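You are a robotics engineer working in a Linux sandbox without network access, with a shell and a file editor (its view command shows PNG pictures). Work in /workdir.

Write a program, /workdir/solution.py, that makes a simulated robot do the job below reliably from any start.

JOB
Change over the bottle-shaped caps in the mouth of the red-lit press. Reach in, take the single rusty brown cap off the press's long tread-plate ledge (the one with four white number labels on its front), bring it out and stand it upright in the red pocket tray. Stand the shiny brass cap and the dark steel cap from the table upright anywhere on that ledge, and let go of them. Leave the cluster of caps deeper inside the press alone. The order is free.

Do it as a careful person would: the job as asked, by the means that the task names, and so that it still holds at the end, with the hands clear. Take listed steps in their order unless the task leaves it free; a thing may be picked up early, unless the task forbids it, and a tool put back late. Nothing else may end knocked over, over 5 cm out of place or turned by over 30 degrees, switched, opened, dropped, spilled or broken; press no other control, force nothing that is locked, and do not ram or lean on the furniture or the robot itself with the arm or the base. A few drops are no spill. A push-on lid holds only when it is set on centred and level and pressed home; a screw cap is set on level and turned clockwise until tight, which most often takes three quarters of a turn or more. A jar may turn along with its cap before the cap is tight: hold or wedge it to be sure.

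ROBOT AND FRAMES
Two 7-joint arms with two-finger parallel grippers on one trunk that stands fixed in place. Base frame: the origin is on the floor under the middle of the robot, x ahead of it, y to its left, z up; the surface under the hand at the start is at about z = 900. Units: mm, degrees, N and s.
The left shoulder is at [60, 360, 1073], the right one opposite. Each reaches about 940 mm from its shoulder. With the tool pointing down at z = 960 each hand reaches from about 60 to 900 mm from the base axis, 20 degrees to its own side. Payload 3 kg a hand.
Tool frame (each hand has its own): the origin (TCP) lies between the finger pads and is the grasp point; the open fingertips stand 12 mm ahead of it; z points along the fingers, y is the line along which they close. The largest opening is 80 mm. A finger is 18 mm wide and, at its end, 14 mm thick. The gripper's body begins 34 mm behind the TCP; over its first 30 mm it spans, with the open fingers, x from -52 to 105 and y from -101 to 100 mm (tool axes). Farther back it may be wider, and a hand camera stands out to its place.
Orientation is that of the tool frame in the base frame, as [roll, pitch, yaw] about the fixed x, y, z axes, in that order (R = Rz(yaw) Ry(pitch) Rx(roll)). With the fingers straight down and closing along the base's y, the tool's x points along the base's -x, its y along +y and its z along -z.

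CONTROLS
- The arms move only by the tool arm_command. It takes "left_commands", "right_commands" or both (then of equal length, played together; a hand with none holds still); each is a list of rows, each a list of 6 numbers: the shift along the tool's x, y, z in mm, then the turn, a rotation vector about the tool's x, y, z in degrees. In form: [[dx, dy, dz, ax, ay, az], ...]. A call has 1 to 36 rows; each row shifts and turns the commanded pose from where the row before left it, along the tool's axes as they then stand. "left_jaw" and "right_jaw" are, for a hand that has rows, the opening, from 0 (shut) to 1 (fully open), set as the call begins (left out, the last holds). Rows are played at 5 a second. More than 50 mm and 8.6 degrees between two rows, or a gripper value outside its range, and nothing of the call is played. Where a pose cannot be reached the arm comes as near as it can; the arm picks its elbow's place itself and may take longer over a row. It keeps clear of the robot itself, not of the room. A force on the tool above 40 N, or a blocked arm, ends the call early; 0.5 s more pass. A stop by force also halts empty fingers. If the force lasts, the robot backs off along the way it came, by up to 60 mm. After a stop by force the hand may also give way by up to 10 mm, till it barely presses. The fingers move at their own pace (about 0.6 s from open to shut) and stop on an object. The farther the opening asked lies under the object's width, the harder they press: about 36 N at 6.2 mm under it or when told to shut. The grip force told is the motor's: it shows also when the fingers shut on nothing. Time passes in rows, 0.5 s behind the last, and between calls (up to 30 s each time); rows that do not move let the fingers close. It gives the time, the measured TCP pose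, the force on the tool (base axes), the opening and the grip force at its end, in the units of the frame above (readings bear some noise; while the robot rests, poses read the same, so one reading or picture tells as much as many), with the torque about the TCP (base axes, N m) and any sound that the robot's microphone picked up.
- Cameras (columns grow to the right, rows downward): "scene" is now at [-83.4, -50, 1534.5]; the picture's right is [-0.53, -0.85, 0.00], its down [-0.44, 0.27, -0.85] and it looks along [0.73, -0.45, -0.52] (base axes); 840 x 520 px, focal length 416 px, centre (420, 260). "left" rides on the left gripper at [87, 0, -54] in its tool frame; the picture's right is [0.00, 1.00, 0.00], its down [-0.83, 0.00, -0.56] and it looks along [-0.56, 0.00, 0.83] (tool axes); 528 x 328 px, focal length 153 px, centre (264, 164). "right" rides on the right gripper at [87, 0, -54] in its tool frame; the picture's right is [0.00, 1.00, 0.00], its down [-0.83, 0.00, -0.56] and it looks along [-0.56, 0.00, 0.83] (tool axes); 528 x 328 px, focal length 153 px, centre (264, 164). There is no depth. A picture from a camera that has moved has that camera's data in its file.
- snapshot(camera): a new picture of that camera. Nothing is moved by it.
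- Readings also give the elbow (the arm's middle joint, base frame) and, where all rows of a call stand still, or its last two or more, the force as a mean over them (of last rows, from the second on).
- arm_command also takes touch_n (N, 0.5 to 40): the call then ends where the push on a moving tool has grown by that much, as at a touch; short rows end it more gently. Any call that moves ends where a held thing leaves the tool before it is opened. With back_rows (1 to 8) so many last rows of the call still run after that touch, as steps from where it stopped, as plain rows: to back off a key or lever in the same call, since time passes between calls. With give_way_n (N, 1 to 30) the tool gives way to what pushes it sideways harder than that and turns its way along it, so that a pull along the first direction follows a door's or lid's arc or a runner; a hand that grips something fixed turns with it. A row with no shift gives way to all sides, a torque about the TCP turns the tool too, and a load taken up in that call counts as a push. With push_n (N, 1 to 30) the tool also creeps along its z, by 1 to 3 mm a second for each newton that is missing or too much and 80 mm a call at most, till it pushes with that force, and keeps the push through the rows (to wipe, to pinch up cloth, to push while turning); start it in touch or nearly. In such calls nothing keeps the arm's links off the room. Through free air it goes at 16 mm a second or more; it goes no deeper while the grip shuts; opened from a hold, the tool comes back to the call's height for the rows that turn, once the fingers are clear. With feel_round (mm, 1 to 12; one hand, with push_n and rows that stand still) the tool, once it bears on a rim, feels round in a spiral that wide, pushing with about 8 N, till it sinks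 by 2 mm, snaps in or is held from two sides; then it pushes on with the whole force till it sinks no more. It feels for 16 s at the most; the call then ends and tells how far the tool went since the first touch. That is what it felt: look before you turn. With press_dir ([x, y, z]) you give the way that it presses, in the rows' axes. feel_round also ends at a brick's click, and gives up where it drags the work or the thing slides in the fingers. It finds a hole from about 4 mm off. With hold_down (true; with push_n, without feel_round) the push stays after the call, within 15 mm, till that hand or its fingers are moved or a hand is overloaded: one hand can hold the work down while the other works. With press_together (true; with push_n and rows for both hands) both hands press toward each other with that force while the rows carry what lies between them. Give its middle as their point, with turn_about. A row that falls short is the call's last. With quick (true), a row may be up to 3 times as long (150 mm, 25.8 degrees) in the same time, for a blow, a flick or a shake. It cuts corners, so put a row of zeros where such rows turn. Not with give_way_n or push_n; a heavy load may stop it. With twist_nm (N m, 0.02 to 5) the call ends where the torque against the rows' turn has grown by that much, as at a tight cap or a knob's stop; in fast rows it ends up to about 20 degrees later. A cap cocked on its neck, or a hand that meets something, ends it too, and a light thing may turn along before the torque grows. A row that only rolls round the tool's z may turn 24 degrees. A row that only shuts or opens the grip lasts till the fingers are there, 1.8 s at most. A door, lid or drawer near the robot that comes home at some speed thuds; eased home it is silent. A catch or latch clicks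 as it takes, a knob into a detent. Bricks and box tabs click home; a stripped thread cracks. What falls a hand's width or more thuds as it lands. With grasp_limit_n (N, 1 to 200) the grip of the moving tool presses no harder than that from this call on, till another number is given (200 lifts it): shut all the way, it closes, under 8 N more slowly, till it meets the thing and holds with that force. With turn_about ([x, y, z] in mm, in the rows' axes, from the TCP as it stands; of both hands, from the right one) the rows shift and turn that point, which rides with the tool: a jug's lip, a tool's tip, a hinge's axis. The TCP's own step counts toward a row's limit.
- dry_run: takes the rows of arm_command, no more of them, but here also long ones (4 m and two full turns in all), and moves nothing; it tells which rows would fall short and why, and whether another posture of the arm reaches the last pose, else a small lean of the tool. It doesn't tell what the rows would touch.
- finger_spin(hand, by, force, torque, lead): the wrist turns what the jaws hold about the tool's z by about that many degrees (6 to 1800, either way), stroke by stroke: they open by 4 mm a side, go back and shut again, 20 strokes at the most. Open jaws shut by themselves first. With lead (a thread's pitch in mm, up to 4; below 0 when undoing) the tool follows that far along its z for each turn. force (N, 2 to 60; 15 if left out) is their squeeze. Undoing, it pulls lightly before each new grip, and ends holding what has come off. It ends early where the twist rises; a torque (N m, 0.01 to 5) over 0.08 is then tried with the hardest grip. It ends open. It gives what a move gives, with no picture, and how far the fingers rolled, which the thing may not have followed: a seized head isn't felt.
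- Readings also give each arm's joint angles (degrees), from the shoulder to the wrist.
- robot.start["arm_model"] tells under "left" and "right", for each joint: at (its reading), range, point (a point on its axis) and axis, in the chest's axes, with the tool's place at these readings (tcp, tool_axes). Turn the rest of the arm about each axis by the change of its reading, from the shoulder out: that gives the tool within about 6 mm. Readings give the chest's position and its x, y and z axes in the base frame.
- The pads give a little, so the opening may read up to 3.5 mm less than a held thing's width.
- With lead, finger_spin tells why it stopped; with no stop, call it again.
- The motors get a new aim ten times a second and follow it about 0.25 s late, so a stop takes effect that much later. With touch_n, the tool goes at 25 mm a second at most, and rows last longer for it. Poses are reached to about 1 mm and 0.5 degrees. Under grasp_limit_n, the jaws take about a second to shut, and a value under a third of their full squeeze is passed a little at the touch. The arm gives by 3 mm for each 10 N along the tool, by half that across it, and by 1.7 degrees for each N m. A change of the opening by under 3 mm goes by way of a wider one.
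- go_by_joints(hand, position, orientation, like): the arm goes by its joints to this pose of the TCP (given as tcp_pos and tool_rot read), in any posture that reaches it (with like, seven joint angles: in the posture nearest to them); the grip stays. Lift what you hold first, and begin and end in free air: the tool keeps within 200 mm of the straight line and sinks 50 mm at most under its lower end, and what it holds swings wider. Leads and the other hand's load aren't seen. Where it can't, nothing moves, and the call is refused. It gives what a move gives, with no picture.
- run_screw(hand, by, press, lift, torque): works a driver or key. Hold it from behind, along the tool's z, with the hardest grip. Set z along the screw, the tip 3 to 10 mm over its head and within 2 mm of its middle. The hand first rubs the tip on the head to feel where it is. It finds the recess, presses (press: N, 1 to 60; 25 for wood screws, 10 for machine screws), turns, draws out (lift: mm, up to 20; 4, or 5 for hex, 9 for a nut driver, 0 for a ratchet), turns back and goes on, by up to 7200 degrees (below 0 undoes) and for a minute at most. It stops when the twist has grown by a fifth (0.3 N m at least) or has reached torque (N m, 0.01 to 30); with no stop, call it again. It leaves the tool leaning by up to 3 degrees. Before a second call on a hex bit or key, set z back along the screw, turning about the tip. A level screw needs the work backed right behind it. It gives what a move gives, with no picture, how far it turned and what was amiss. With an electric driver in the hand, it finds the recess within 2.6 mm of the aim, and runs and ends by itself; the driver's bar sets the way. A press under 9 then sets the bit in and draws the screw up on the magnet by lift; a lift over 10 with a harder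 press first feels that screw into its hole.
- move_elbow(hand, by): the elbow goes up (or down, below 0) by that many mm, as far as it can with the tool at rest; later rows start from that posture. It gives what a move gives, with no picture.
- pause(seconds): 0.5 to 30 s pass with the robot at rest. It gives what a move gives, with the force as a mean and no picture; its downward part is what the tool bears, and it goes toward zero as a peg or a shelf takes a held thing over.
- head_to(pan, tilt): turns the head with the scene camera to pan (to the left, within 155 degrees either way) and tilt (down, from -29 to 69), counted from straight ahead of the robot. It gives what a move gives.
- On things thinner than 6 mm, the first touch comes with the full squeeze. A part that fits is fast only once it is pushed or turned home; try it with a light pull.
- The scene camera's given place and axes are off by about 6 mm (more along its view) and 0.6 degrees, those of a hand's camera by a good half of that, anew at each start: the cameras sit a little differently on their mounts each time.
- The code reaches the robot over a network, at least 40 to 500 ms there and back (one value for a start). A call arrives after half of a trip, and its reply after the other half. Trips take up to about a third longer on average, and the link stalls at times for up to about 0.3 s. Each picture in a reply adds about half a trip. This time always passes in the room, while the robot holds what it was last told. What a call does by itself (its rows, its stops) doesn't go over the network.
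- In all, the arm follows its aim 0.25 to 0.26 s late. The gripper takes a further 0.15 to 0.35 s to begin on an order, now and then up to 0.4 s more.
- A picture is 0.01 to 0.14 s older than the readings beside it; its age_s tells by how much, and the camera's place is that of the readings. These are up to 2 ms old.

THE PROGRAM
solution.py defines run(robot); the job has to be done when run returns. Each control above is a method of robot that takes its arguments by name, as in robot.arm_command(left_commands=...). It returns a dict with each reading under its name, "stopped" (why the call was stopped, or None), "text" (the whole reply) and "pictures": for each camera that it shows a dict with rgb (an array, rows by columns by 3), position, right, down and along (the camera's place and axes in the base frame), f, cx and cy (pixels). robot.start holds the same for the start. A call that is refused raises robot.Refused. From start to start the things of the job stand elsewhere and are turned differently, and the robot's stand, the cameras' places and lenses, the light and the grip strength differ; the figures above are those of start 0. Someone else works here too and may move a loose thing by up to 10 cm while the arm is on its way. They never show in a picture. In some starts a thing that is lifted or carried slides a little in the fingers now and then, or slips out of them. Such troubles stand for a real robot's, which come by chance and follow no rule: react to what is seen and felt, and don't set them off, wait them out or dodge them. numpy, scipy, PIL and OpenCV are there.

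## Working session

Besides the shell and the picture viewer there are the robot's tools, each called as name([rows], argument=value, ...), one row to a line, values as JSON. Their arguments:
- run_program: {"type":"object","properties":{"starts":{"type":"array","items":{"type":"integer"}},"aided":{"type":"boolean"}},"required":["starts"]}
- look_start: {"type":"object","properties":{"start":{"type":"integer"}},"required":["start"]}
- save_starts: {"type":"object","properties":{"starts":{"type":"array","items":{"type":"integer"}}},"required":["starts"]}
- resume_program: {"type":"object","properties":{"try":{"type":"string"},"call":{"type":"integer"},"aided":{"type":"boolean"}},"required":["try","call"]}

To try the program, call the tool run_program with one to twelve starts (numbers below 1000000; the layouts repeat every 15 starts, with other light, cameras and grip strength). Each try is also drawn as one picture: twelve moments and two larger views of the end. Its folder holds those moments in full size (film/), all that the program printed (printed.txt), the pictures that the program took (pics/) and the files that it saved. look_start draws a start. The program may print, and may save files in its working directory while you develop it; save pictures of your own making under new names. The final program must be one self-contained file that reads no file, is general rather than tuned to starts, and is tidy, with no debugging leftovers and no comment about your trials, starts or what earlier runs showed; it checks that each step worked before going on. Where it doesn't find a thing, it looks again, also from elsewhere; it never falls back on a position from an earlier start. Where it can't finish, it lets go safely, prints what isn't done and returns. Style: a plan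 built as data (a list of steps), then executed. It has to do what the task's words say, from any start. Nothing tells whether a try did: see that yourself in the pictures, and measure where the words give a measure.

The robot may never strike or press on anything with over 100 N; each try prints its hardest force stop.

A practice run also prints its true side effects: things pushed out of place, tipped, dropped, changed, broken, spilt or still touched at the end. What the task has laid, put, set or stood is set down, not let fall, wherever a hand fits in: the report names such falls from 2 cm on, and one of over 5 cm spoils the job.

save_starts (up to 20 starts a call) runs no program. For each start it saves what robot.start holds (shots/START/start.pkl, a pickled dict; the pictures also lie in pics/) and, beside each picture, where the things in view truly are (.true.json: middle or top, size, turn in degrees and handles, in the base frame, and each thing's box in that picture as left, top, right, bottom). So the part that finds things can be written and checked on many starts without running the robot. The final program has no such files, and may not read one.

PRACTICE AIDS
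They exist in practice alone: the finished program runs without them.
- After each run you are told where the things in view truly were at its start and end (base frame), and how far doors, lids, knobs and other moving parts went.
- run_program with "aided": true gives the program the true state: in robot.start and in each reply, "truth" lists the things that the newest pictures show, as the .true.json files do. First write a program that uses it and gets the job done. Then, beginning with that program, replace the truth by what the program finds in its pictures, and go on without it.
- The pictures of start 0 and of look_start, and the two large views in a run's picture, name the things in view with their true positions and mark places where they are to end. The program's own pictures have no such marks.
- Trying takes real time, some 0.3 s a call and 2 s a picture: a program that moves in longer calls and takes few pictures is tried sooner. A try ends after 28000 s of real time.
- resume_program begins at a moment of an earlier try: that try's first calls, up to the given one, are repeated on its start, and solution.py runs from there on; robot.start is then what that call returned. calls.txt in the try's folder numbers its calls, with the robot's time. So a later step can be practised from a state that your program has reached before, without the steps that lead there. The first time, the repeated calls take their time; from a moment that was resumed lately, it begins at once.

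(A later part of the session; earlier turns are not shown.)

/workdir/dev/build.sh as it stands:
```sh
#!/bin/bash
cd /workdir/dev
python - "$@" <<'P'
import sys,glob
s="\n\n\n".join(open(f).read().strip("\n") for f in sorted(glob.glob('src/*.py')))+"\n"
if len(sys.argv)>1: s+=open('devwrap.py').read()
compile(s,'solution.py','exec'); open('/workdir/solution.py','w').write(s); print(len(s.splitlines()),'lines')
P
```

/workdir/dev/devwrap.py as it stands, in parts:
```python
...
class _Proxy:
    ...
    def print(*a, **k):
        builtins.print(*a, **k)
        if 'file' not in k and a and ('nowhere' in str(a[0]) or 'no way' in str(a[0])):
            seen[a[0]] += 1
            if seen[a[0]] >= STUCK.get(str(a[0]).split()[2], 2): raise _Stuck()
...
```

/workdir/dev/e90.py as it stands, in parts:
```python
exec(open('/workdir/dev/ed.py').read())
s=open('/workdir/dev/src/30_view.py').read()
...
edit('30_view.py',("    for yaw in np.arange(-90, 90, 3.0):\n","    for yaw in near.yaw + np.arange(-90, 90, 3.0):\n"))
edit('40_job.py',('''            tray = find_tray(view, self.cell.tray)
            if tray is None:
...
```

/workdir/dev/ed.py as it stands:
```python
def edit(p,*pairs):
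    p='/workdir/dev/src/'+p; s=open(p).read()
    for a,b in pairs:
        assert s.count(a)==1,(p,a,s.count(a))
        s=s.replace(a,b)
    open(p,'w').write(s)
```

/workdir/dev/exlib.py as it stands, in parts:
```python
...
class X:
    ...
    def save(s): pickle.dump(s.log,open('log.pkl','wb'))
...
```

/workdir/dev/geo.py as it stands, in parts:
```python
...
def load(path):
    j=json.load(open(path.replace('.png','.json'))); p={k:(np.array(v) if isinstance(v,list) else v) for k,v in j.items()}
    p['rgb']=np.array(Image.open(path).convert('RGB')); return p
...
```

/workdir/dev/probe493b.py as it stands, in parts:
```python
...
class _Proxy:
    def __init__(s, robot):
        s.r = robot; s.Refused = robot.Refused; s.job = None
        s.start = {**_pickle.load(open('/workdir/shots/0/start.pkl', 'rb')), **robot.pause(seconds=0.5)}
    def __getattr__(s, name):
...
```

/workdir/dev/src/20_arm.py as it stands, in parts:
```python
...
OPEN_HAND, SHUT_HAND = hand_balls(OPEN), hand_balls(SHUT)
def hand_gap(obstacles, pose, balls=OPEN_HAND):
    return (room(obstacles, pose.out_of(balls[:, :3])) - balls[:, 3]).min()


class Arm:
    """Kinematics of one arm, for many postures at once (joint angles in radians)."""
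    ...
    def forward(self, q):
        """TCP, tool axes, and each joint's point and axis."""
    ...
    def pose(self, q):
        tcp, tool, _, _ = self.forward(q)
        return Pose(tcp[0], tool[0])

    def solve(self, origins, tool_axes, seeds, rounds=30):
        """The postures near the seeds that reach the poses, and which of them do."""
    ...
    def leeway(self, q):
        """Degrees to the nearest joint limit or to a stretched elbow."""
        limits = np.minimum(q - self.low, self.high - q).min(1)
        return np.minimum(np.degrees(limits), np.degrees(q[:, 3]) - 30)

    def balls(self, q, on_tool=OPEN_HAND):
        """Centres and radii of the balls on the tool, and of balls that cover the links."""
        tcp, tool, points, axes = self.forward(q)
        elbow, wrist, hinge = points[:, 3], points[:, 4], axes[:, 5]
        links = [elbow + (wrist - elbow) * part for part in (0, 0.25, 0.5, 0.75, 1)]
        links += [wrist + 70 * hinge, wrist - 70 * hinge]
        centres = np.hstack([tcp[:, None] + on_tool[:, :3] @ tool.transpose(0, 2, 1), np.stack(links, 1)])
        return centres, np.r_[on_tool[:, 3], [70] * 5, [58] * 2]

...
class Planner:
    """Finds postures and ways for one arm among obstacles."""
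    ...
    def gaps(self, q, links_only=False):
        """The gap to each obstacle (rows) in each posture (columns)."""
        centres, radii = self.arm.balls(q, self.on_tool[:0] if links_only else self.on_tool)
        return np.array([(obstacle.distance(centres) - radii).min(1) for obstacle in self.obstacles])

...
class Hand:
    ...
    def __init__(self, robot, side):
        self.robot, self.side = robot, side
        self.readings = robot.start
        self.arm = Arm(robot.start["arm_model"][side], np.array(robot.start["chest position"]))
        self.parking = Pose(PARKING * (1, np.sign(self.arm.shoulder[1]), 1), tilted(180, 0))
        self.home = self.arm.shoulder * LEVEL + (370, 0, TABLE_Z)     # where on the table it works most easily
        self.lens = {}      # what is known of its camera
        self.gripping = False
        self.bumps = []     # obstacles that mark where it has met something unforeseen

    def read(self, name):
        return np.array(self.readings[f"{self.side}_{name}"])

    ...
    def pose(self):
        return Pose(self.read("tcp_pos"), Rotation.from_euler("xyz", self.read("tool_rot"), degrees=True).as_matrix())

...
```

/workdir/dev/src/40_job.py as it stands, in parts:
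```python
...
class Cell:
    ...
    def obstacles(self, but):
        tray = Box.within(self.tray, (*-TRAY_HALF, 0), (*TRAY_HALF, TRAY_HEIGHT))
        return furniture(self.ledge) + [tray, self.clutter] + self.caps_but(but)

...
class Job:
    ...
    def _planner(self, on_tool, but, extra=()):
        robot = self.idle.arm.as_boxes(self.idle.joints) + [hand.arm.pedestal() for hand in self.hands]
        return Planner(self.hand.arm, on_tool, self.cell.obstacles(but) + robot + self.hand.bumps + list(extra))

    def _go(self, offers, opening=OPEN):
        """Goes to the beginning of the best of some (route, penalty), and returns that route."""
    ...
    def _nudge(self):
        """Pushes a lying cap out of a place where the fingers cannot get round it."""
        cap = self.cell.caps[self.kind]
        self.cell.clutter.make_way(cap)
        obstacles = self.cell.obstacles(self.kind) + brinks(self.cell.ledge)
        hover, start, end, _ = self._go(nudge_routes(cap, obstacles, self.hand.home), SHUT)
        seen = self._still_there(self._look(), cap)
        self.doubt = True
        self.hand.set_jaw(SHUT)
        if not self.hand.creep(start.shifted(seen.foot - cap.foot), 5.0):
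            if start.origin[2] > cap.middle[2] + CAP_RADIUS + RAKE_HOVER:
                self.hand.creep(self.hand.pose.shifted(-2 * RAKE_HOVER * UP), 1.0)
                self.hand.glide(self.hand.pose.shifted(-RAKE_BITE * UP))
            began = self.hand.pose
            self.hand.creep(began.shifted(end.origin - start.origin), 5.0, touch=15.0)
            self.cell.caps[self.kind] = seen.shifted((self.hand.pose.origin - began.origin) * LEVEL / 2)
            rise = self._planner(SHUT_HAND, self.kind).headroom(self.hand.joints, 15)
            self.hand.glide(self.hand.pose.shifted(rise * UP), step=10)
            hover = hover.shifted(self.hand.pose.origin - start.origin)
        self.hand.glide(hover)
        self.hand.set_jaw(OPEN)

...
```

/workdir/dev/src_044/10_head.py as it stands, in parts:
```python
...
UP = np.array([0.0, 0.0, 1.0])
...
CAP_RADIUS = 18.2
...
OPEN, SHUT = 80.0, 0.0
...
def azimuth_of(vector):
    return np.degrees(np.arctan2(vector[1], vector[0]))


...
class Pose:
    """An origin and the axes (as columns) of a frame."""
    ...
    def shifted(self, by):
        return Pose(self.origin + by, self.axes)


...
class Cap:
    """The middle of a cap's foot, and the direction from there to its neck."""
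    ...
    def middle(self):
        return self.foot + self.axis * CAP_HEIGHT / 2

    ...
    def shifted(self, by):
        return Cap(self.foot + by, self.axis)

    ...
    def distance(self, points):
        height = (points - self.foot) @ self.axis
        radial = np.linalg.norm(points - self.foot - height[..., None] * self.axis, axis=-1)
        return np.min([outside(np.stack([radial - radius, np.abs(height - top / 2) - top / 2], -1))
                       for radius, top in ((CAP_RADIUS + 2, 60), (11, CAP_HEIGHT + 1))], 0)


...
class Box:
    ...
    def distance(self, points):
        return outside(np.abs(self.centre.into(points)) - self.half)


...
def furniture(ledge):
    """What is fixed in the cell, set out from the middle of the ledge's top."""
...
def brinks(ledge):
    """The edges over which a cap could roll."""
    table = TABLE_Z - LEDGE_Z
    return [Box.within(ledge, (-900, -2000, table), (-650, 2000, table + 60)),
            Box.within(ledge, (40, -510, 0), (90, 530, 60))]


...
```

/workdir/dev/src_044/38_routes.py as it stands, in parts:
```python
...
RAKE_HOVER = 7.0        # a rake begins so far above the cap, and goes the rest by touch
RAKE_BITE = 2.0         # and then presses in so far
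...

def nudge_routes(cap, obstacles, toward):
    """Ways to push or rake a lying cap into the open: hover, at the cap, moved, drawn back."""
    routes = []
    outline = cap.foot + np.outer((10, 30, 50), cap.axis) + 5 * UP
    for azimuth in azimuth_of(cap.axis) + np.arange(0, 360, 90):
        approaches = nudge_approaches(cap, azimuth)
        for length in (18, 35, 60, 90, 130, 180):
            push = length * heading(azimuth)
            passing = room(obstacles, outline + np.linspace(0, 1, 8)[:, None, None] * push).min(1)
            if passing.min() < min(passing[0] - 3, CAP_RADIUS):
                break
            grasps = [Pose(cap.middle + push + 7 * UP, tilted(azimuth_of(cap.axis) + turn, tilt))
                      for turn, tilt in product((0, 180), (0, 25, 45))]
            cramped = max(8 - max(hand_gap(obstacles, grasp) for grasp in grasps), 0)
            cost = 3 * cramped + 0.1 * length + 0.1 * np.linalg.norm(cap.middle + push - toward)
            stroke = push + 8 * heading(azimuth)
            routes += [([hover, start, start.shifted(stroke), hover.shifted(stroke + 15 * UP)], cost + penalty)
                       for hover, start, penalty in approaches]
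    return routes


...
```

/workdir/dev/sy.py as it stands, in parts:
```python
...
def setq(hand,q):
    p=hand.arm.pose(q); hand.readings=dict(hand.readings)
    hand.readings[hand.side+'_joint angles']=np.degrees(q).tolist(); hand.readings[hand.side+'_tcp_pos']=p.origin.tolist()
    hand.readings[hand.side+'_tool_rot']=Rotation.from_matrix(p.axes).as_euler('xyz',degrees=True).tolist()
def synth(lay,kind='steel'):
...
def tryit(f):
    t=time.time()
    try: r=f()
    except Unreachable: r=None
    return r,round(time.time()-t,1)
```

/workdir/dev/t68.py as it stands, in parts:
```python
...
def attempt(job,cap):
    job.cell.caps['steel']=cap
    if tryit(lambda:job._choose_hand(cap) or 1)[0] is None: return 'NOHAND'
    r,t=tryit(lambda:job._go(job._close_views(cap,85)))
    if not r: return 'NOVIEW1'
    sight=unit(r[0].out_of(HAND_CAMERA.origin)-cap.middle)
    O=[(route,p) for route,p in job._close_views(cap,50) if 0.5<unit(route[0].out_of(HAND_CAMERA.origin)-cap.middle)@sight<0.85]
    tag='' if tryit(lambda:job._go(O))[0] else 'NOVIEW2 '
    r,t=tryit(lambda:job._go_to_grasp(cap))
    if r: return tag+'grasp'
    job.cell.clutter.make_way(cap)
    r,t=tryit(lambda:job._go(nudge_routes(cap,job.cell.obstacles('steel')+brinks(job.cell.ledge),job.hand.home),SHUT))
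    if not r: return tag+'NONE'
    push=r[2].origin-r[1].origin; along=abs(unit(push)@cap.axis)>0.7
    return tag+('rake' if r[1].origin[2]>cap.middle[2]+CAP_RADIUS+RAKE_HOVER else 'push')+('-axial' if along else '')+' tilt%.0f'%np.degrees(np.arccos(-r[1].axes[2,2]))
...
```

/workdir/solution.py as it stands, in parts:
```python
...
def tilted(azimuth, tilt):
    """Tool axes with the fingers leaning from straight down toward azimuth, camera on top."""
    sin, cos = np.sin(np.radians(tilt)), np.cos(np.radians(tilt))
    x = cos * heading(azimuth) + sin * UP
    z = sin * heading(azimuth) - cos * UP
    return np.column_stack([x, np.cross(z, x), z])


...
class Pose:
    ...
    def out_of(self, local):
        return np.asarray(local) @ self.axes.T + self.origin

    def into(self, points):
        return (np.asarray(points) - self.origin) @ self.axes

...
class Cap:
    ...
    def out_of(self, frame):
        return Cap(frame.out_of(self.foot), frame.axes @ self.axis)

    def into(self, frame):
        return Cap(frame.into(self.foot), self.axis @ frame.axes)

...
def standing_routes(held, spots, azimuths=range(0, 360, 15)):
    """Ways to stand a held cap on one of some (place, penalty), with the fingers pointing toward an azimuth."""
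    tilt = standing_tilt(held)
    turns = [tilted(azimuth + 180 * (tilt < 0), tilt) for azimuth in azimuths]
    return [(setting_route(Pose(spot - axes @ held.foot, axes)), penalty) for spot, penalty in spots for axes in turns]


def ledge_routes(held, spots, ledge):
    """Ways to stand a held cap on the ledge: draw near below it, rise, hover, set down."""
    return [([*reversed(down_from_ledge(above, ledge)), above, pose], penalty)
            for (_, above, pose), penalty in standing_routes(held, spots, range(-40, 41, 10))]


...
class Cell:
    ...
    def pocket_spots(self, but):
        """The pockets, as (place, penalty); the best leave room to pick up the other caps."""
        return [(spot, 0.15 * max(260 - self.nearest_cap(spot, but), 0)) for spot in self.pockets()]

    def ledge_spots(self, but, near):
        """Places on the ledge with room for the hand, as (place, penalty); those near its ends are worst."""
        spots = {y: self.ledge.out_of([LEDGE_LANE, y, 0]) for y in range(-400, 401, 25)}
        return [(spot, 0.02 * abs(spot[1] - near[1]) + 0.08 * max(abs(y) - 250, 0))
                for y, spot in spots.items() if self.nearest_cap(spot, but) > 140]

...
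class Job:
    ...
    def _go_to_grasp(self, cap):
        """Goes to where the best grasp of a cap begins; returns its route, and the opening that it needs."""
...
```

```bash
cd /workdir/dev; cp src_044/*.py src/; python - <<'P'
exec(open('/workdir/dev/ed.py').read())
edit('38_routes.py',("""def nudge_routes(cap, obstacles, toward):
    \"\"\"Ways to push or rake a lying cap into the open: hover, at the cap, moved, drawn back.\"\"\"
""","""def raking(cap, start):
    return start.origin[2] > cap.middle[2] + CAP_RADIUS + RAKE_HOVER


def nudge_routes(cap, obstacles, toward):
    \"\"\"Ways to push or rake a lying cap into the open: hover, at the cap, bearing on it, moved, drawn back.\"\"\"
"""),("""            routes += [([hover, start, start.shifted(stroke), hover.shifted(stroke + 15 * UP)], cost + penalty)
                       for hover, start, penalty in approaches]
""","""            for hover, start, penalty in approaches:
                low = start.shifted(-(RAKE_HOVER + RAKE_BITE) * raking(cap, start) * UP)
                routes.append(([hover, start, low, low.shifted(stroke), hover.shifted(stroke + 15 * UP)],
                               cost + penalty))
"""))
edit('40_job.py',("hover, start, end, _ = self._go(nudge","hover, start, low, end, _ = self._go(nudge"),
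("            if start.origin[2] > cap.middle[2] + CAP_RADIUS + RAKE_HOVER:\n","            if raking(cap, start):\n"),
("began.shifted(end.origin - start.origin)","began.shifted(end.origin - low.origin)"))
P
sed -i 's/push=r\[2\].origin-r\[1\].origin/push=r[-2].origin-r[-3].origin/' t68.py
cat > t91.py <<'P'
exec(open('/workdir/dev/sy.py').read())
job=synth(13,'brass'); cell=job.cell; arm=job.hand.arm; F=furniture(cell.ledge)
for q in ([26,73,-19,40,-55,18,-98],[25,74,-19,37,-55,19,-98]):
    q=np.radians(q); c,r=arm.balls(q,SHUT_HAND); d=np.array([f.distance(c[0,-7:])-r[-7:] for f in F])
    print(arm.pose(q).origin.round(),'per ball',d.min(0).round(),d.argmin(0),c[0,-3:].round().tolist(),arm.forward(q)[3][0,5].round(2))
D=pickle.load(open('s493.pkl','rb')); cap=Cap(*D['cap']); cell.caps['brass']=cap; cell.ledge=Pose(*D['ledge'][1:])
cell.caps['rusty']=Cap(np.array([358,-343,906.]),UP); cell.caps['steel']=Cap(np.array([876,-201,1166.]),UP)
setq(job.hand,np.radians([62,45,-48,93,-89,10,-49]))
r,t=tryit(lambda: job._go(nudge_routes(cap,cell.obstacles('brass')+brinks(cell.ledge),job.hand.home),SHUT))
print(t,r and ([x.origin.round(1).tolist() for x in r],r[1].axes[:,2].round(2),np.degrees(job.hand.joints).round()))
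if r:
    q=job.hand.joints
    for a,b in zip(r[:3],r[1:4]):
        for s in np.linspace(0,1,6)[1:]: q=arm.solve((a.origin*(1-s)+b.origin*s)[None],b.axes[None],q)[0][0]
        c,rr=arm.balls(q,SHUT_HAND); d=np.array([f.distance(c[0,-7:])-rr[-7:] for f in F]); print(np.degrees(q).round(),d.min(0).round(),d.argmin(0))
P
python t91.py
```

```text
[936. -61. 951.] per ball [104.  35.  11.  25.  56.   5.  12.] [23 23 23 23  0  0  1] [[734.0, -127.0, 1026.0], [707.0, -115.0, 963.0], [762.0, -140.0, 1089.0]] [-0.4   0.18 -0.9 ]
[943. -70. 964.] per ball [99. 31. 11. 30. 49. 12.  8.] [23 23 23 23  1  0  1] [[738.0, -133.0, 1033.0], [713.0, -119.0, 970.0], [764.0, -146.0, 1097.0]] [-0.37  0.19 -0.91]
7.4 None
```

```bash
cd /workdir/dev; python - <<'P'
import pickle,numpy as np
B=pickle.load(open('/workdir/shots/0/start.pkl','rb'))
for s in('left','right'):
    m=B['arm_model'][s]; print(s,m['range']); A=np.array(m['axis']); P=np.array(m['point']); print('  hinge',A[5].round(2),'forearm',A[4].round(2),'j7',A[6].round(2),'elbow axis',A[3].round(2),'at',np.round(m['at']))
exec(open('/workdir/dev/ed.py').read())
edit('20_arm.py',("""        links += [wrist + 70 * hinge, wrist - 70 * hinge]
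""","""        links += [wrist + 76 * hinge, links[3] + 62 * hinge]     # the forearm bulges to one side
"""),("[70] * 5, [58] * 2]","[70] * 5, 62, 52]"))
P
python t91.py | tail -4; timeout 200 python t68.py bins 0 24
```

```text
left [[-164.0, 164.0], [-99.0, 99.0], [-164.0, 164.0], [6.0, 174.0], [-164.0, 164.0], [-33.0, 179.0], [-209.0, 119.0]]
  hinge [0.82 0.57 0.  ] forearm [-0.53  0.77 -0.34] j7 [0. 0. 1.] elbow axis [0.82 0.57 0.01] at [ 48.  -3.   7.  73.   0. 110.  55.]
right [[-164.0, 164.0], [-99.0, 99.0], [-164.0, 164.0], [6.0, 174.0], [-164.0, 164.0], [-33.0, 179.0], [-209.0, 119.0]]
  hinge [0.06 1.   0.  ] forearm [ 0.92 -0.06  0.38] j7 [ 0.  0. -1.] elbow axis [0.03 1.   0.07] at [  4. -34.  -7. 101.  -4. 112.  -3.]
[936. -61. 951.] per ball [104.  35.  11.  25.  56.  -4.  -2.] [23 23 23 23  0  0 23] [[734.0, -127.0, 1026.0], [704.0, -114.0, 958.0], [617.0, -145.0, 987.0]] [-0.4   0.18 -0.9 ]
[943. -70. 964.] per ball [99. 31. 11. 30. 49.  2.  2.] [23 23 23 23  1  0 23] [[738.0, -133.0, 1033.0], [710.0, -118.0, 964.0], [623.0, -149.0, 990.0]] [-0.37  0.19 -0.91]
6.9 None
Counter({'grasp': 9, 'rake tilt54': 6, 'rake tilt60': 5, 'rake tilt66': 3, 'NONE': 1}) cpu mean 7.375 max 22
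(13, 13, (35, -42, 92), 'NONE', 7)
```

View /workdir/runs/046_start493/film.png

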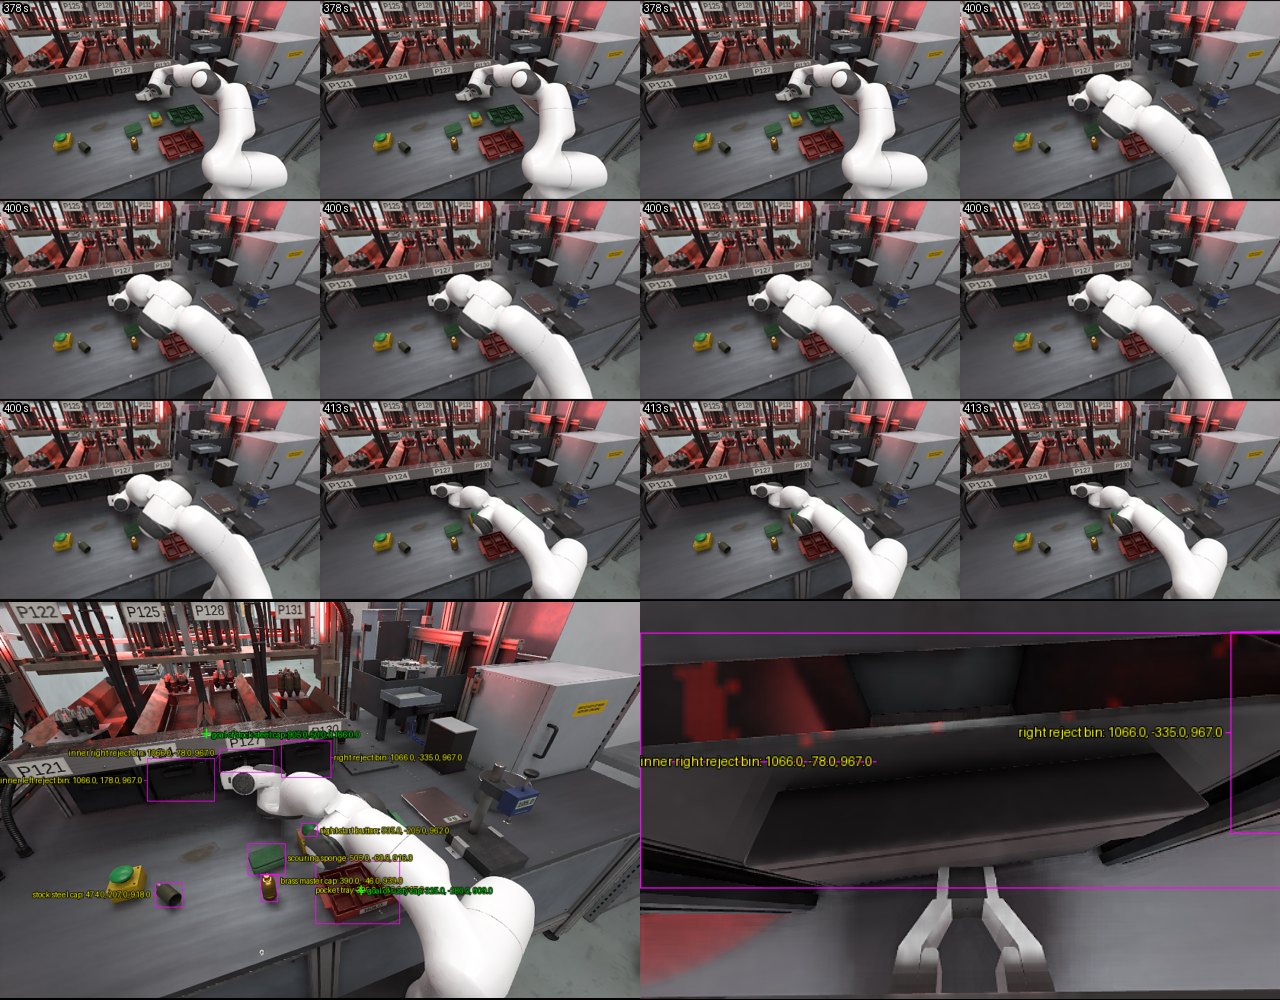

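```bash
cd /workdir/dev; python - <<'P'
from PIL import Image
import glob,numpy as np
ims=[]
for d,ks in (('044_start486',(1,3,6,11)),('044_start495',(1,11))):
    F=sorted(glob.glob(f'/workdir/runs/{d}/film/*'))
    ims+=[np.array(Image.open(F[k]).convert('RGB').resize((520,322))) for k in ks]
Image.fromarray(np.vstack([np.hstack(ims[:3]),np.hstack(ims[3:])])).save('/tmp/b.png')
P
cat > t92.py <<'P'
exec(open('/workdir/dev/sy.py').read())
job=synth(13,'brass'); cell=job.cell; arm=job.hand.arm
D=pickle.load(open('s493.pkl','rb')); cap=Cap(*D['cap']); cell.caps['brass']=cap; cell.ledge=Pose(*D['ledge'][1:])
cell.caps['rusty']=Cap(np.array([358,-343,906.]),UP); cell.caps['steel']=Cap(np.array([876,-201,1166.]),UP)
NUDGE_LEANS=list(product((180,170,-170,160,-160,150,-150,140,-140),(51,54,57,60,63,66,69,72)))
R=nudge_routes(cap,cell.obstacles('brass')+brinks(cell.ledge),job.hand.home)
pl=job._planner(SHUT_HAND,'brass'); ok=[o for o in R if all(hand_gap(pl.obstacles,p,SHUT_HAND)>=3 for p in o[0])]; print(len(R),len(ok))
seen={}
for r,p in ok:
    z=r[2].axes[:,2]; key=(round(azimuth_of(z)),round(np.degrees(np.arccos(-z[2]))),tuple(r[2].origin.round()))
    if key in seen: continue
    S=np.vstack([Planner.SEEDS,np.random.default_rng(0).uniform(arm.low,arm.high,(60,7))])
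    q,good=arm.solve(np.tile(r[2].origin,(len(S),1)),r[2].axes,S,50); q=q[good]
    seen[key]=1
    if len(q):
        g=pl.gaps(q,True).min(0); lw=arm.leeway(q); k=np.argmax(np.minimum(g-3,lw-6)); print(key,len(q),'gap',g[k].round(),'leeway',lw[k].round(),np.degrees(q[k]).round(),'seed',np.flatnonzero(good)[k])
P
timeout 120 python t92.py | cut -c1-170 | sed 's/np.float64//g' | head -50
```

```text
2790 90
(13, 60, ((942.0), (-89.0), (948.0))) 36 gap -9.0 leeway 17.0 [  17.   72.   -4.   47.  -22.    1. -154.] seed 6
(13, 63, ((941.0), (-89.0), (947.0))) 35 gap -19.0 leeway 18.0 [  20.   72.  -10.   48.  -10.   -3. -160.] seed 36
(13, 63, ((945.0), (-88.0), (946.0))) 36 gap -24.0 leeway 14.0 [  17.   74.   -6.   44.  -25.   -1. -149.] seed 6
(13, 66, ((941.0), (-89.0), (947.0))) 35 gap -30.0 leeway 5.0 [   1.   81.   35.   35.  -95.    9. -119.] seed 1
(13, 66, ((944.0), (-88.0), (946.0))) 36 gap -34.0 leeway 14.0 [  21.   76.  -13.   44.  -12.   -5. -155.] seed 36
(13, 69, ((940.0), (-89.0), (947.0))) 38 gap -37.0 leeway 1.0 [   7.   80.   18.   31.  -87.    3. -111.] seed 42
(13, 72, ((940.0), (-89.0), (946.0))) 40 gap -42.0 leeway -3.0 [   2.   85.   37.   27. -113.    6. -104.] seed 1
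(3, 60, ((941.0), (-74.0), (948.0))) 46 gap -3.0 leeway 6.0 [   5.   78.   35.   36.  -91.   24. -116.] seed 23
(3, 63, ((941.0), (-74.0), (947.0))) 45 gap -10.0 leeway 7.0 [   8.   76.   23.   37.  -87.   19. -108.] seed 42
(3, 63, ((944.0), (-73.0), (946.0))) 43 gap -14.0 leeway 2.0 [   6.   80.   32.   32.  -93.   22. -112.] seed 23
(3, 66, ((940.0), (-74.0), (947.0))) 47 gap -13.0 leeway 6.0 [  10.   76.   17.   36.  -91.   16. -100.] seed 4
(3, 66, ((943.0), (-73.0), (946.0))) 44 gap -19.0 leeway 2.0 [  10.   78.   19.   32.  -89.   17. -104.] seed 4
(3, 69, ((939.0), (-74.0), (947.0))) 47 gap -14.0 leeway 5.0 [ 15.  75.   1.  35. -85.  12. -91.] seed 10
(3, 72, ((939.0), (-74.0), (946.0))) 49 gap -10.0 leeway 4.0 [ 17.  75.  -5.  34. -90.  10. -81.] seed 0
(-7, 60, ((944.0), (-73.0), (948.0))) 42 gap -5.0 leeway 3.0 [  24.   77.  -16.   33.  -39.   23. -115.] seed 7
(-7, 63, ((943.0), (-73.0), (947.0))) 44 gap -4.0 leeway 2.0 [  13.   78.   19.   32.  -85.   29. -103.] seed 4
(-7, 66, ((942.0), (-73.0), (947.0))) 44 gap -7.0 leeway 4.0 [ 13.  76.  17.  34. -91.  28. -95.] seed 4
(-7, 66, ((946.0), (-72.0), (946.0))) 41 gap -16.0 leeway -2.0 [  20.   79.   -6.   28.  -64.   23. -102.] seed 40
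(-7, 69, ((942.0), (-72.0), (947.0))) 44 gap -10.0 leeway 5.0 [ 18.  75.   1.  35. -84.  24. -88.] seed 10
(-7, 72, ((941.0), (-72.0), (946.0))) 43 gap -10.0 leeway 6.0 [ 19.  74.  -1.  36. -90.  24. -81.] seed 10
(-17, 72, ((944.0), (-71.0), (946.0))) 26 gap -33.0 leeway -4.0 [   7.   94.   83.   26. -158.   50.  -96.] seed 2
```

View /tmp/b.png

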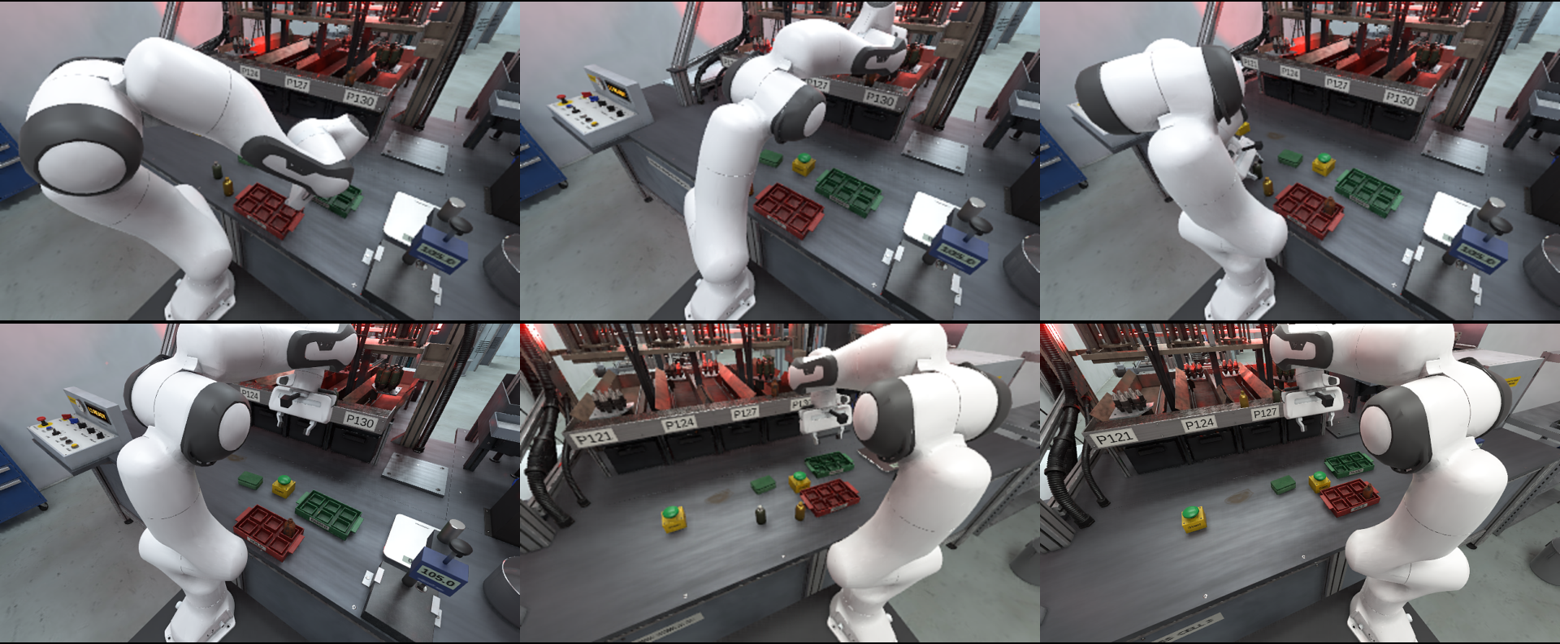

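```bash
cd /workdir/dev; python - <<'P'
exec(open('/workdir/dev/ed.py').read())
edit('20_arm.py',("""        elbow, wrist, hinge = points[:, 3], points[:, 4], axes[:, 5]
""","""        elbow, wrist, bulge = points[:, 3], points[:, 4], -np.sign(self.shoulder[1]) * axes[:, 5]
"""),("""        links += [wrist + 76 * hinge, links[3] + 62 * hinge]     # the forearm bulges to one side
""","""        links += [wrist + 76 * bulge, links[3] + 62 * bulge]    # the forearm bulges along the wrist's hinge, inward
"""))
P
cat > t93.py <<'P'
exec(open('/workdir/dev/sy.py').read())
import glob
# the side of the bulge in all saved starts, and the main path in all layouts
for f in sorted(glob.glob('/workdir/shots/*/start.pkl'))[:20]:
    B=pickle.load(open(f,'rb')); out=[]
    for s in ('left','right'):
        arm=Arm(B['arm_model'][s],np.array(B['chest position'])); q,ok=arm.solve(np.array([[450,arm.shoulder[1],1100.]]),tilted(0,0)[None],np.radians([[0,0,0,100,0,100,0]]),60)
        c,r=arm.balls(q); out.append(int((c[0,-2]-c[0,-3])[1].round()))
    print(out,end='')
print()
def one(lay):
    job=synth(lay,'rusty'); cell=job.cell; res=[]
    for x,y in ((-25,-330),(45,-315),(0,-340)):
        cap=cell.caps['rusty']=Cap(cell.ledge.out_of([x,y,0]),UP); res.append(bool(tryit(lambda: job._go_to_grasp(cap))[0]))
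    job.held=cap.into(Pose(cap.foot+45*UP,tilted(0,45))); res.append(bool(tryit(lambda: job._go(standing_routes(job.held,cell.pocket_spots('rusty'))))[0]))
    job.kind='steel'; cell.caps.pop('rusty')
    for k in ('steel','brass'):
        job.kind=k; r=tryit(lambda: job._go(ledge_routes(job.held,cell.ledge_spots(k,job.hand.arm.shoulder),cell.ledge)))[0]; res.append(bool(r))
        if r: cell.caps[k]=job.held.out_of(r[-1])
    return lay,all(res)
import multiprocessing as mp
with mp.Pool(2) as p: print(p.map(one,range(15),1))
P
timeout 200 python t93.py; timeout 150 python t68.py under 0 24; timeout 100 python t68.py table 0 16; ./build.sh; awk 'length>120' ../solution.py | wc -l; diff solution_044.py ../solution.py
```

```text
[-39, 39][-75, 75][-39, 39][-39, 75][-75, 39][-75, 39][-75, 75][-75, 39][-75, 75][-75, 75][-75, 39][-75, 39][-75, 39][-39, 75][-75, 39][-39, 75][-39, 39][-39, 75][-39, 39][-39, 39]
[(0, True), (1, True), (2, True), (3, True), (4, True), (5, True), (6, True), (7, True), (8, True), (9, True), (10, True), (11, True), (12, True), (13, True), (14, True)]
Counter({'grasp': 19, 'rake tilt60': 3, 'rake tilt54': 1, 'rake tilt66': 1}) cpu mean 4.416666666666667 max 10
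Counter({'grasp': 14, 'NONE': 1, 'push tilt35': 1}) cpu mean 5.1875 max 13
(4, 10, (-379, 326, 29), 'NONE', 10)
1899 lines
0
299c299
<         elbow, wrist, hinge = points[:, 3], points[:, 4], axes[:, 5]
---
>         elbow, wrist, bulge = points[:, 3], points[:, 4], -np.sign(self.shoulder[1]) * axes[:, 5]
301c301
<         links += [wrist + 70 * hinge, wrist - 70 * hinge]
---
>         links += [wrist + 76 * bulge, links[3] + 62 * bulge]    # the forearm bulges along the wrist's hinge, inward
303c303
<         return centres, np.r_[on_tool[:, 3], [70] * 5, [58] * 2]
---
>         return centres, np.r_[on_tool[:, 3], [70] * 5, 62, 52]
1267a1268,1271
> def raking(cap, start):
>     return start.origin[2] > cap.middle[2] + CAP_RADIUS + RAKE_HOVER
> 
> 
1269c1273
<     """Ways to push or rake a lying cap into the open: hover, at the cap, moved, drawn back."""
---
>     """Ways to push or rake a lying cap into the open: hover, at the cap, bearing on it, moved, drawn back."""
1284,1285c1288,1291
<             routes += [([hover, start, start.shifted(stroke), hover.shifted(stroke + 15 * UP)], cost + penalty)
<                        for hover, start, penalty in approaches]
---
>             for hover, start, penalty in approaches:
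>                 low = start.shifted(-(RAKE_HOVER + RAKE_BITE) * raking(cap, start) * UP)
>                 routes.append(([hover, start, low, low.shifted(stroke), hover.shifted(stroke + 15 * UP)],
>                                cost + penalty))
1662c1668
<         hover, start, end, _ = self._go(nudge_routes(cap, obstacles, self.hand.home), SHUT)
---
>         hover, start, low, end, _ = self._go(nudge_routes(cap, obstacles, self.hand.home), SHUT)
1667c1673
<             if start.origin[2] > cap.middle[2] + CAP_RADIUS + RAKE_HOVER:
---
>             if raking(cap, start):
1671c1677
<             self.hand.creep(began.shifted(end.origin - start.origin), 5.0, touch=15.0)
---
>             self.hand.creep(began.shifted(end.origin - low.origin), 5.0, touch=15.0)
```

```bash
cd /workdir/dev; diff solution_044.py ../solution.py | grep -c '^[<>]'; ls ../runs | tail -3; tail -5 ../solution.py
```

```text
24
044_start495
045_start493
046_start493
    for step in PLAN:
        if not carry_out(job, step) and step.vital:
            break
    undone = [f"the {kind} cap is not known to stand {KINDS[kind]}" for kind in KINDS if kind not in job.checked]
    print("Not done: " + "; ".join(undone) if undone else "All three caps stand in their places.")
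```

```bash
cd /workdir/dev; ./build.sh; rm -rf src_047; cp -r src src_047; cp ../solution.py solution_047.py; python -m py_compile ../solution.py && echo ok; rm -rf ../__pycache__
```

```text
1899 lines
ok
```

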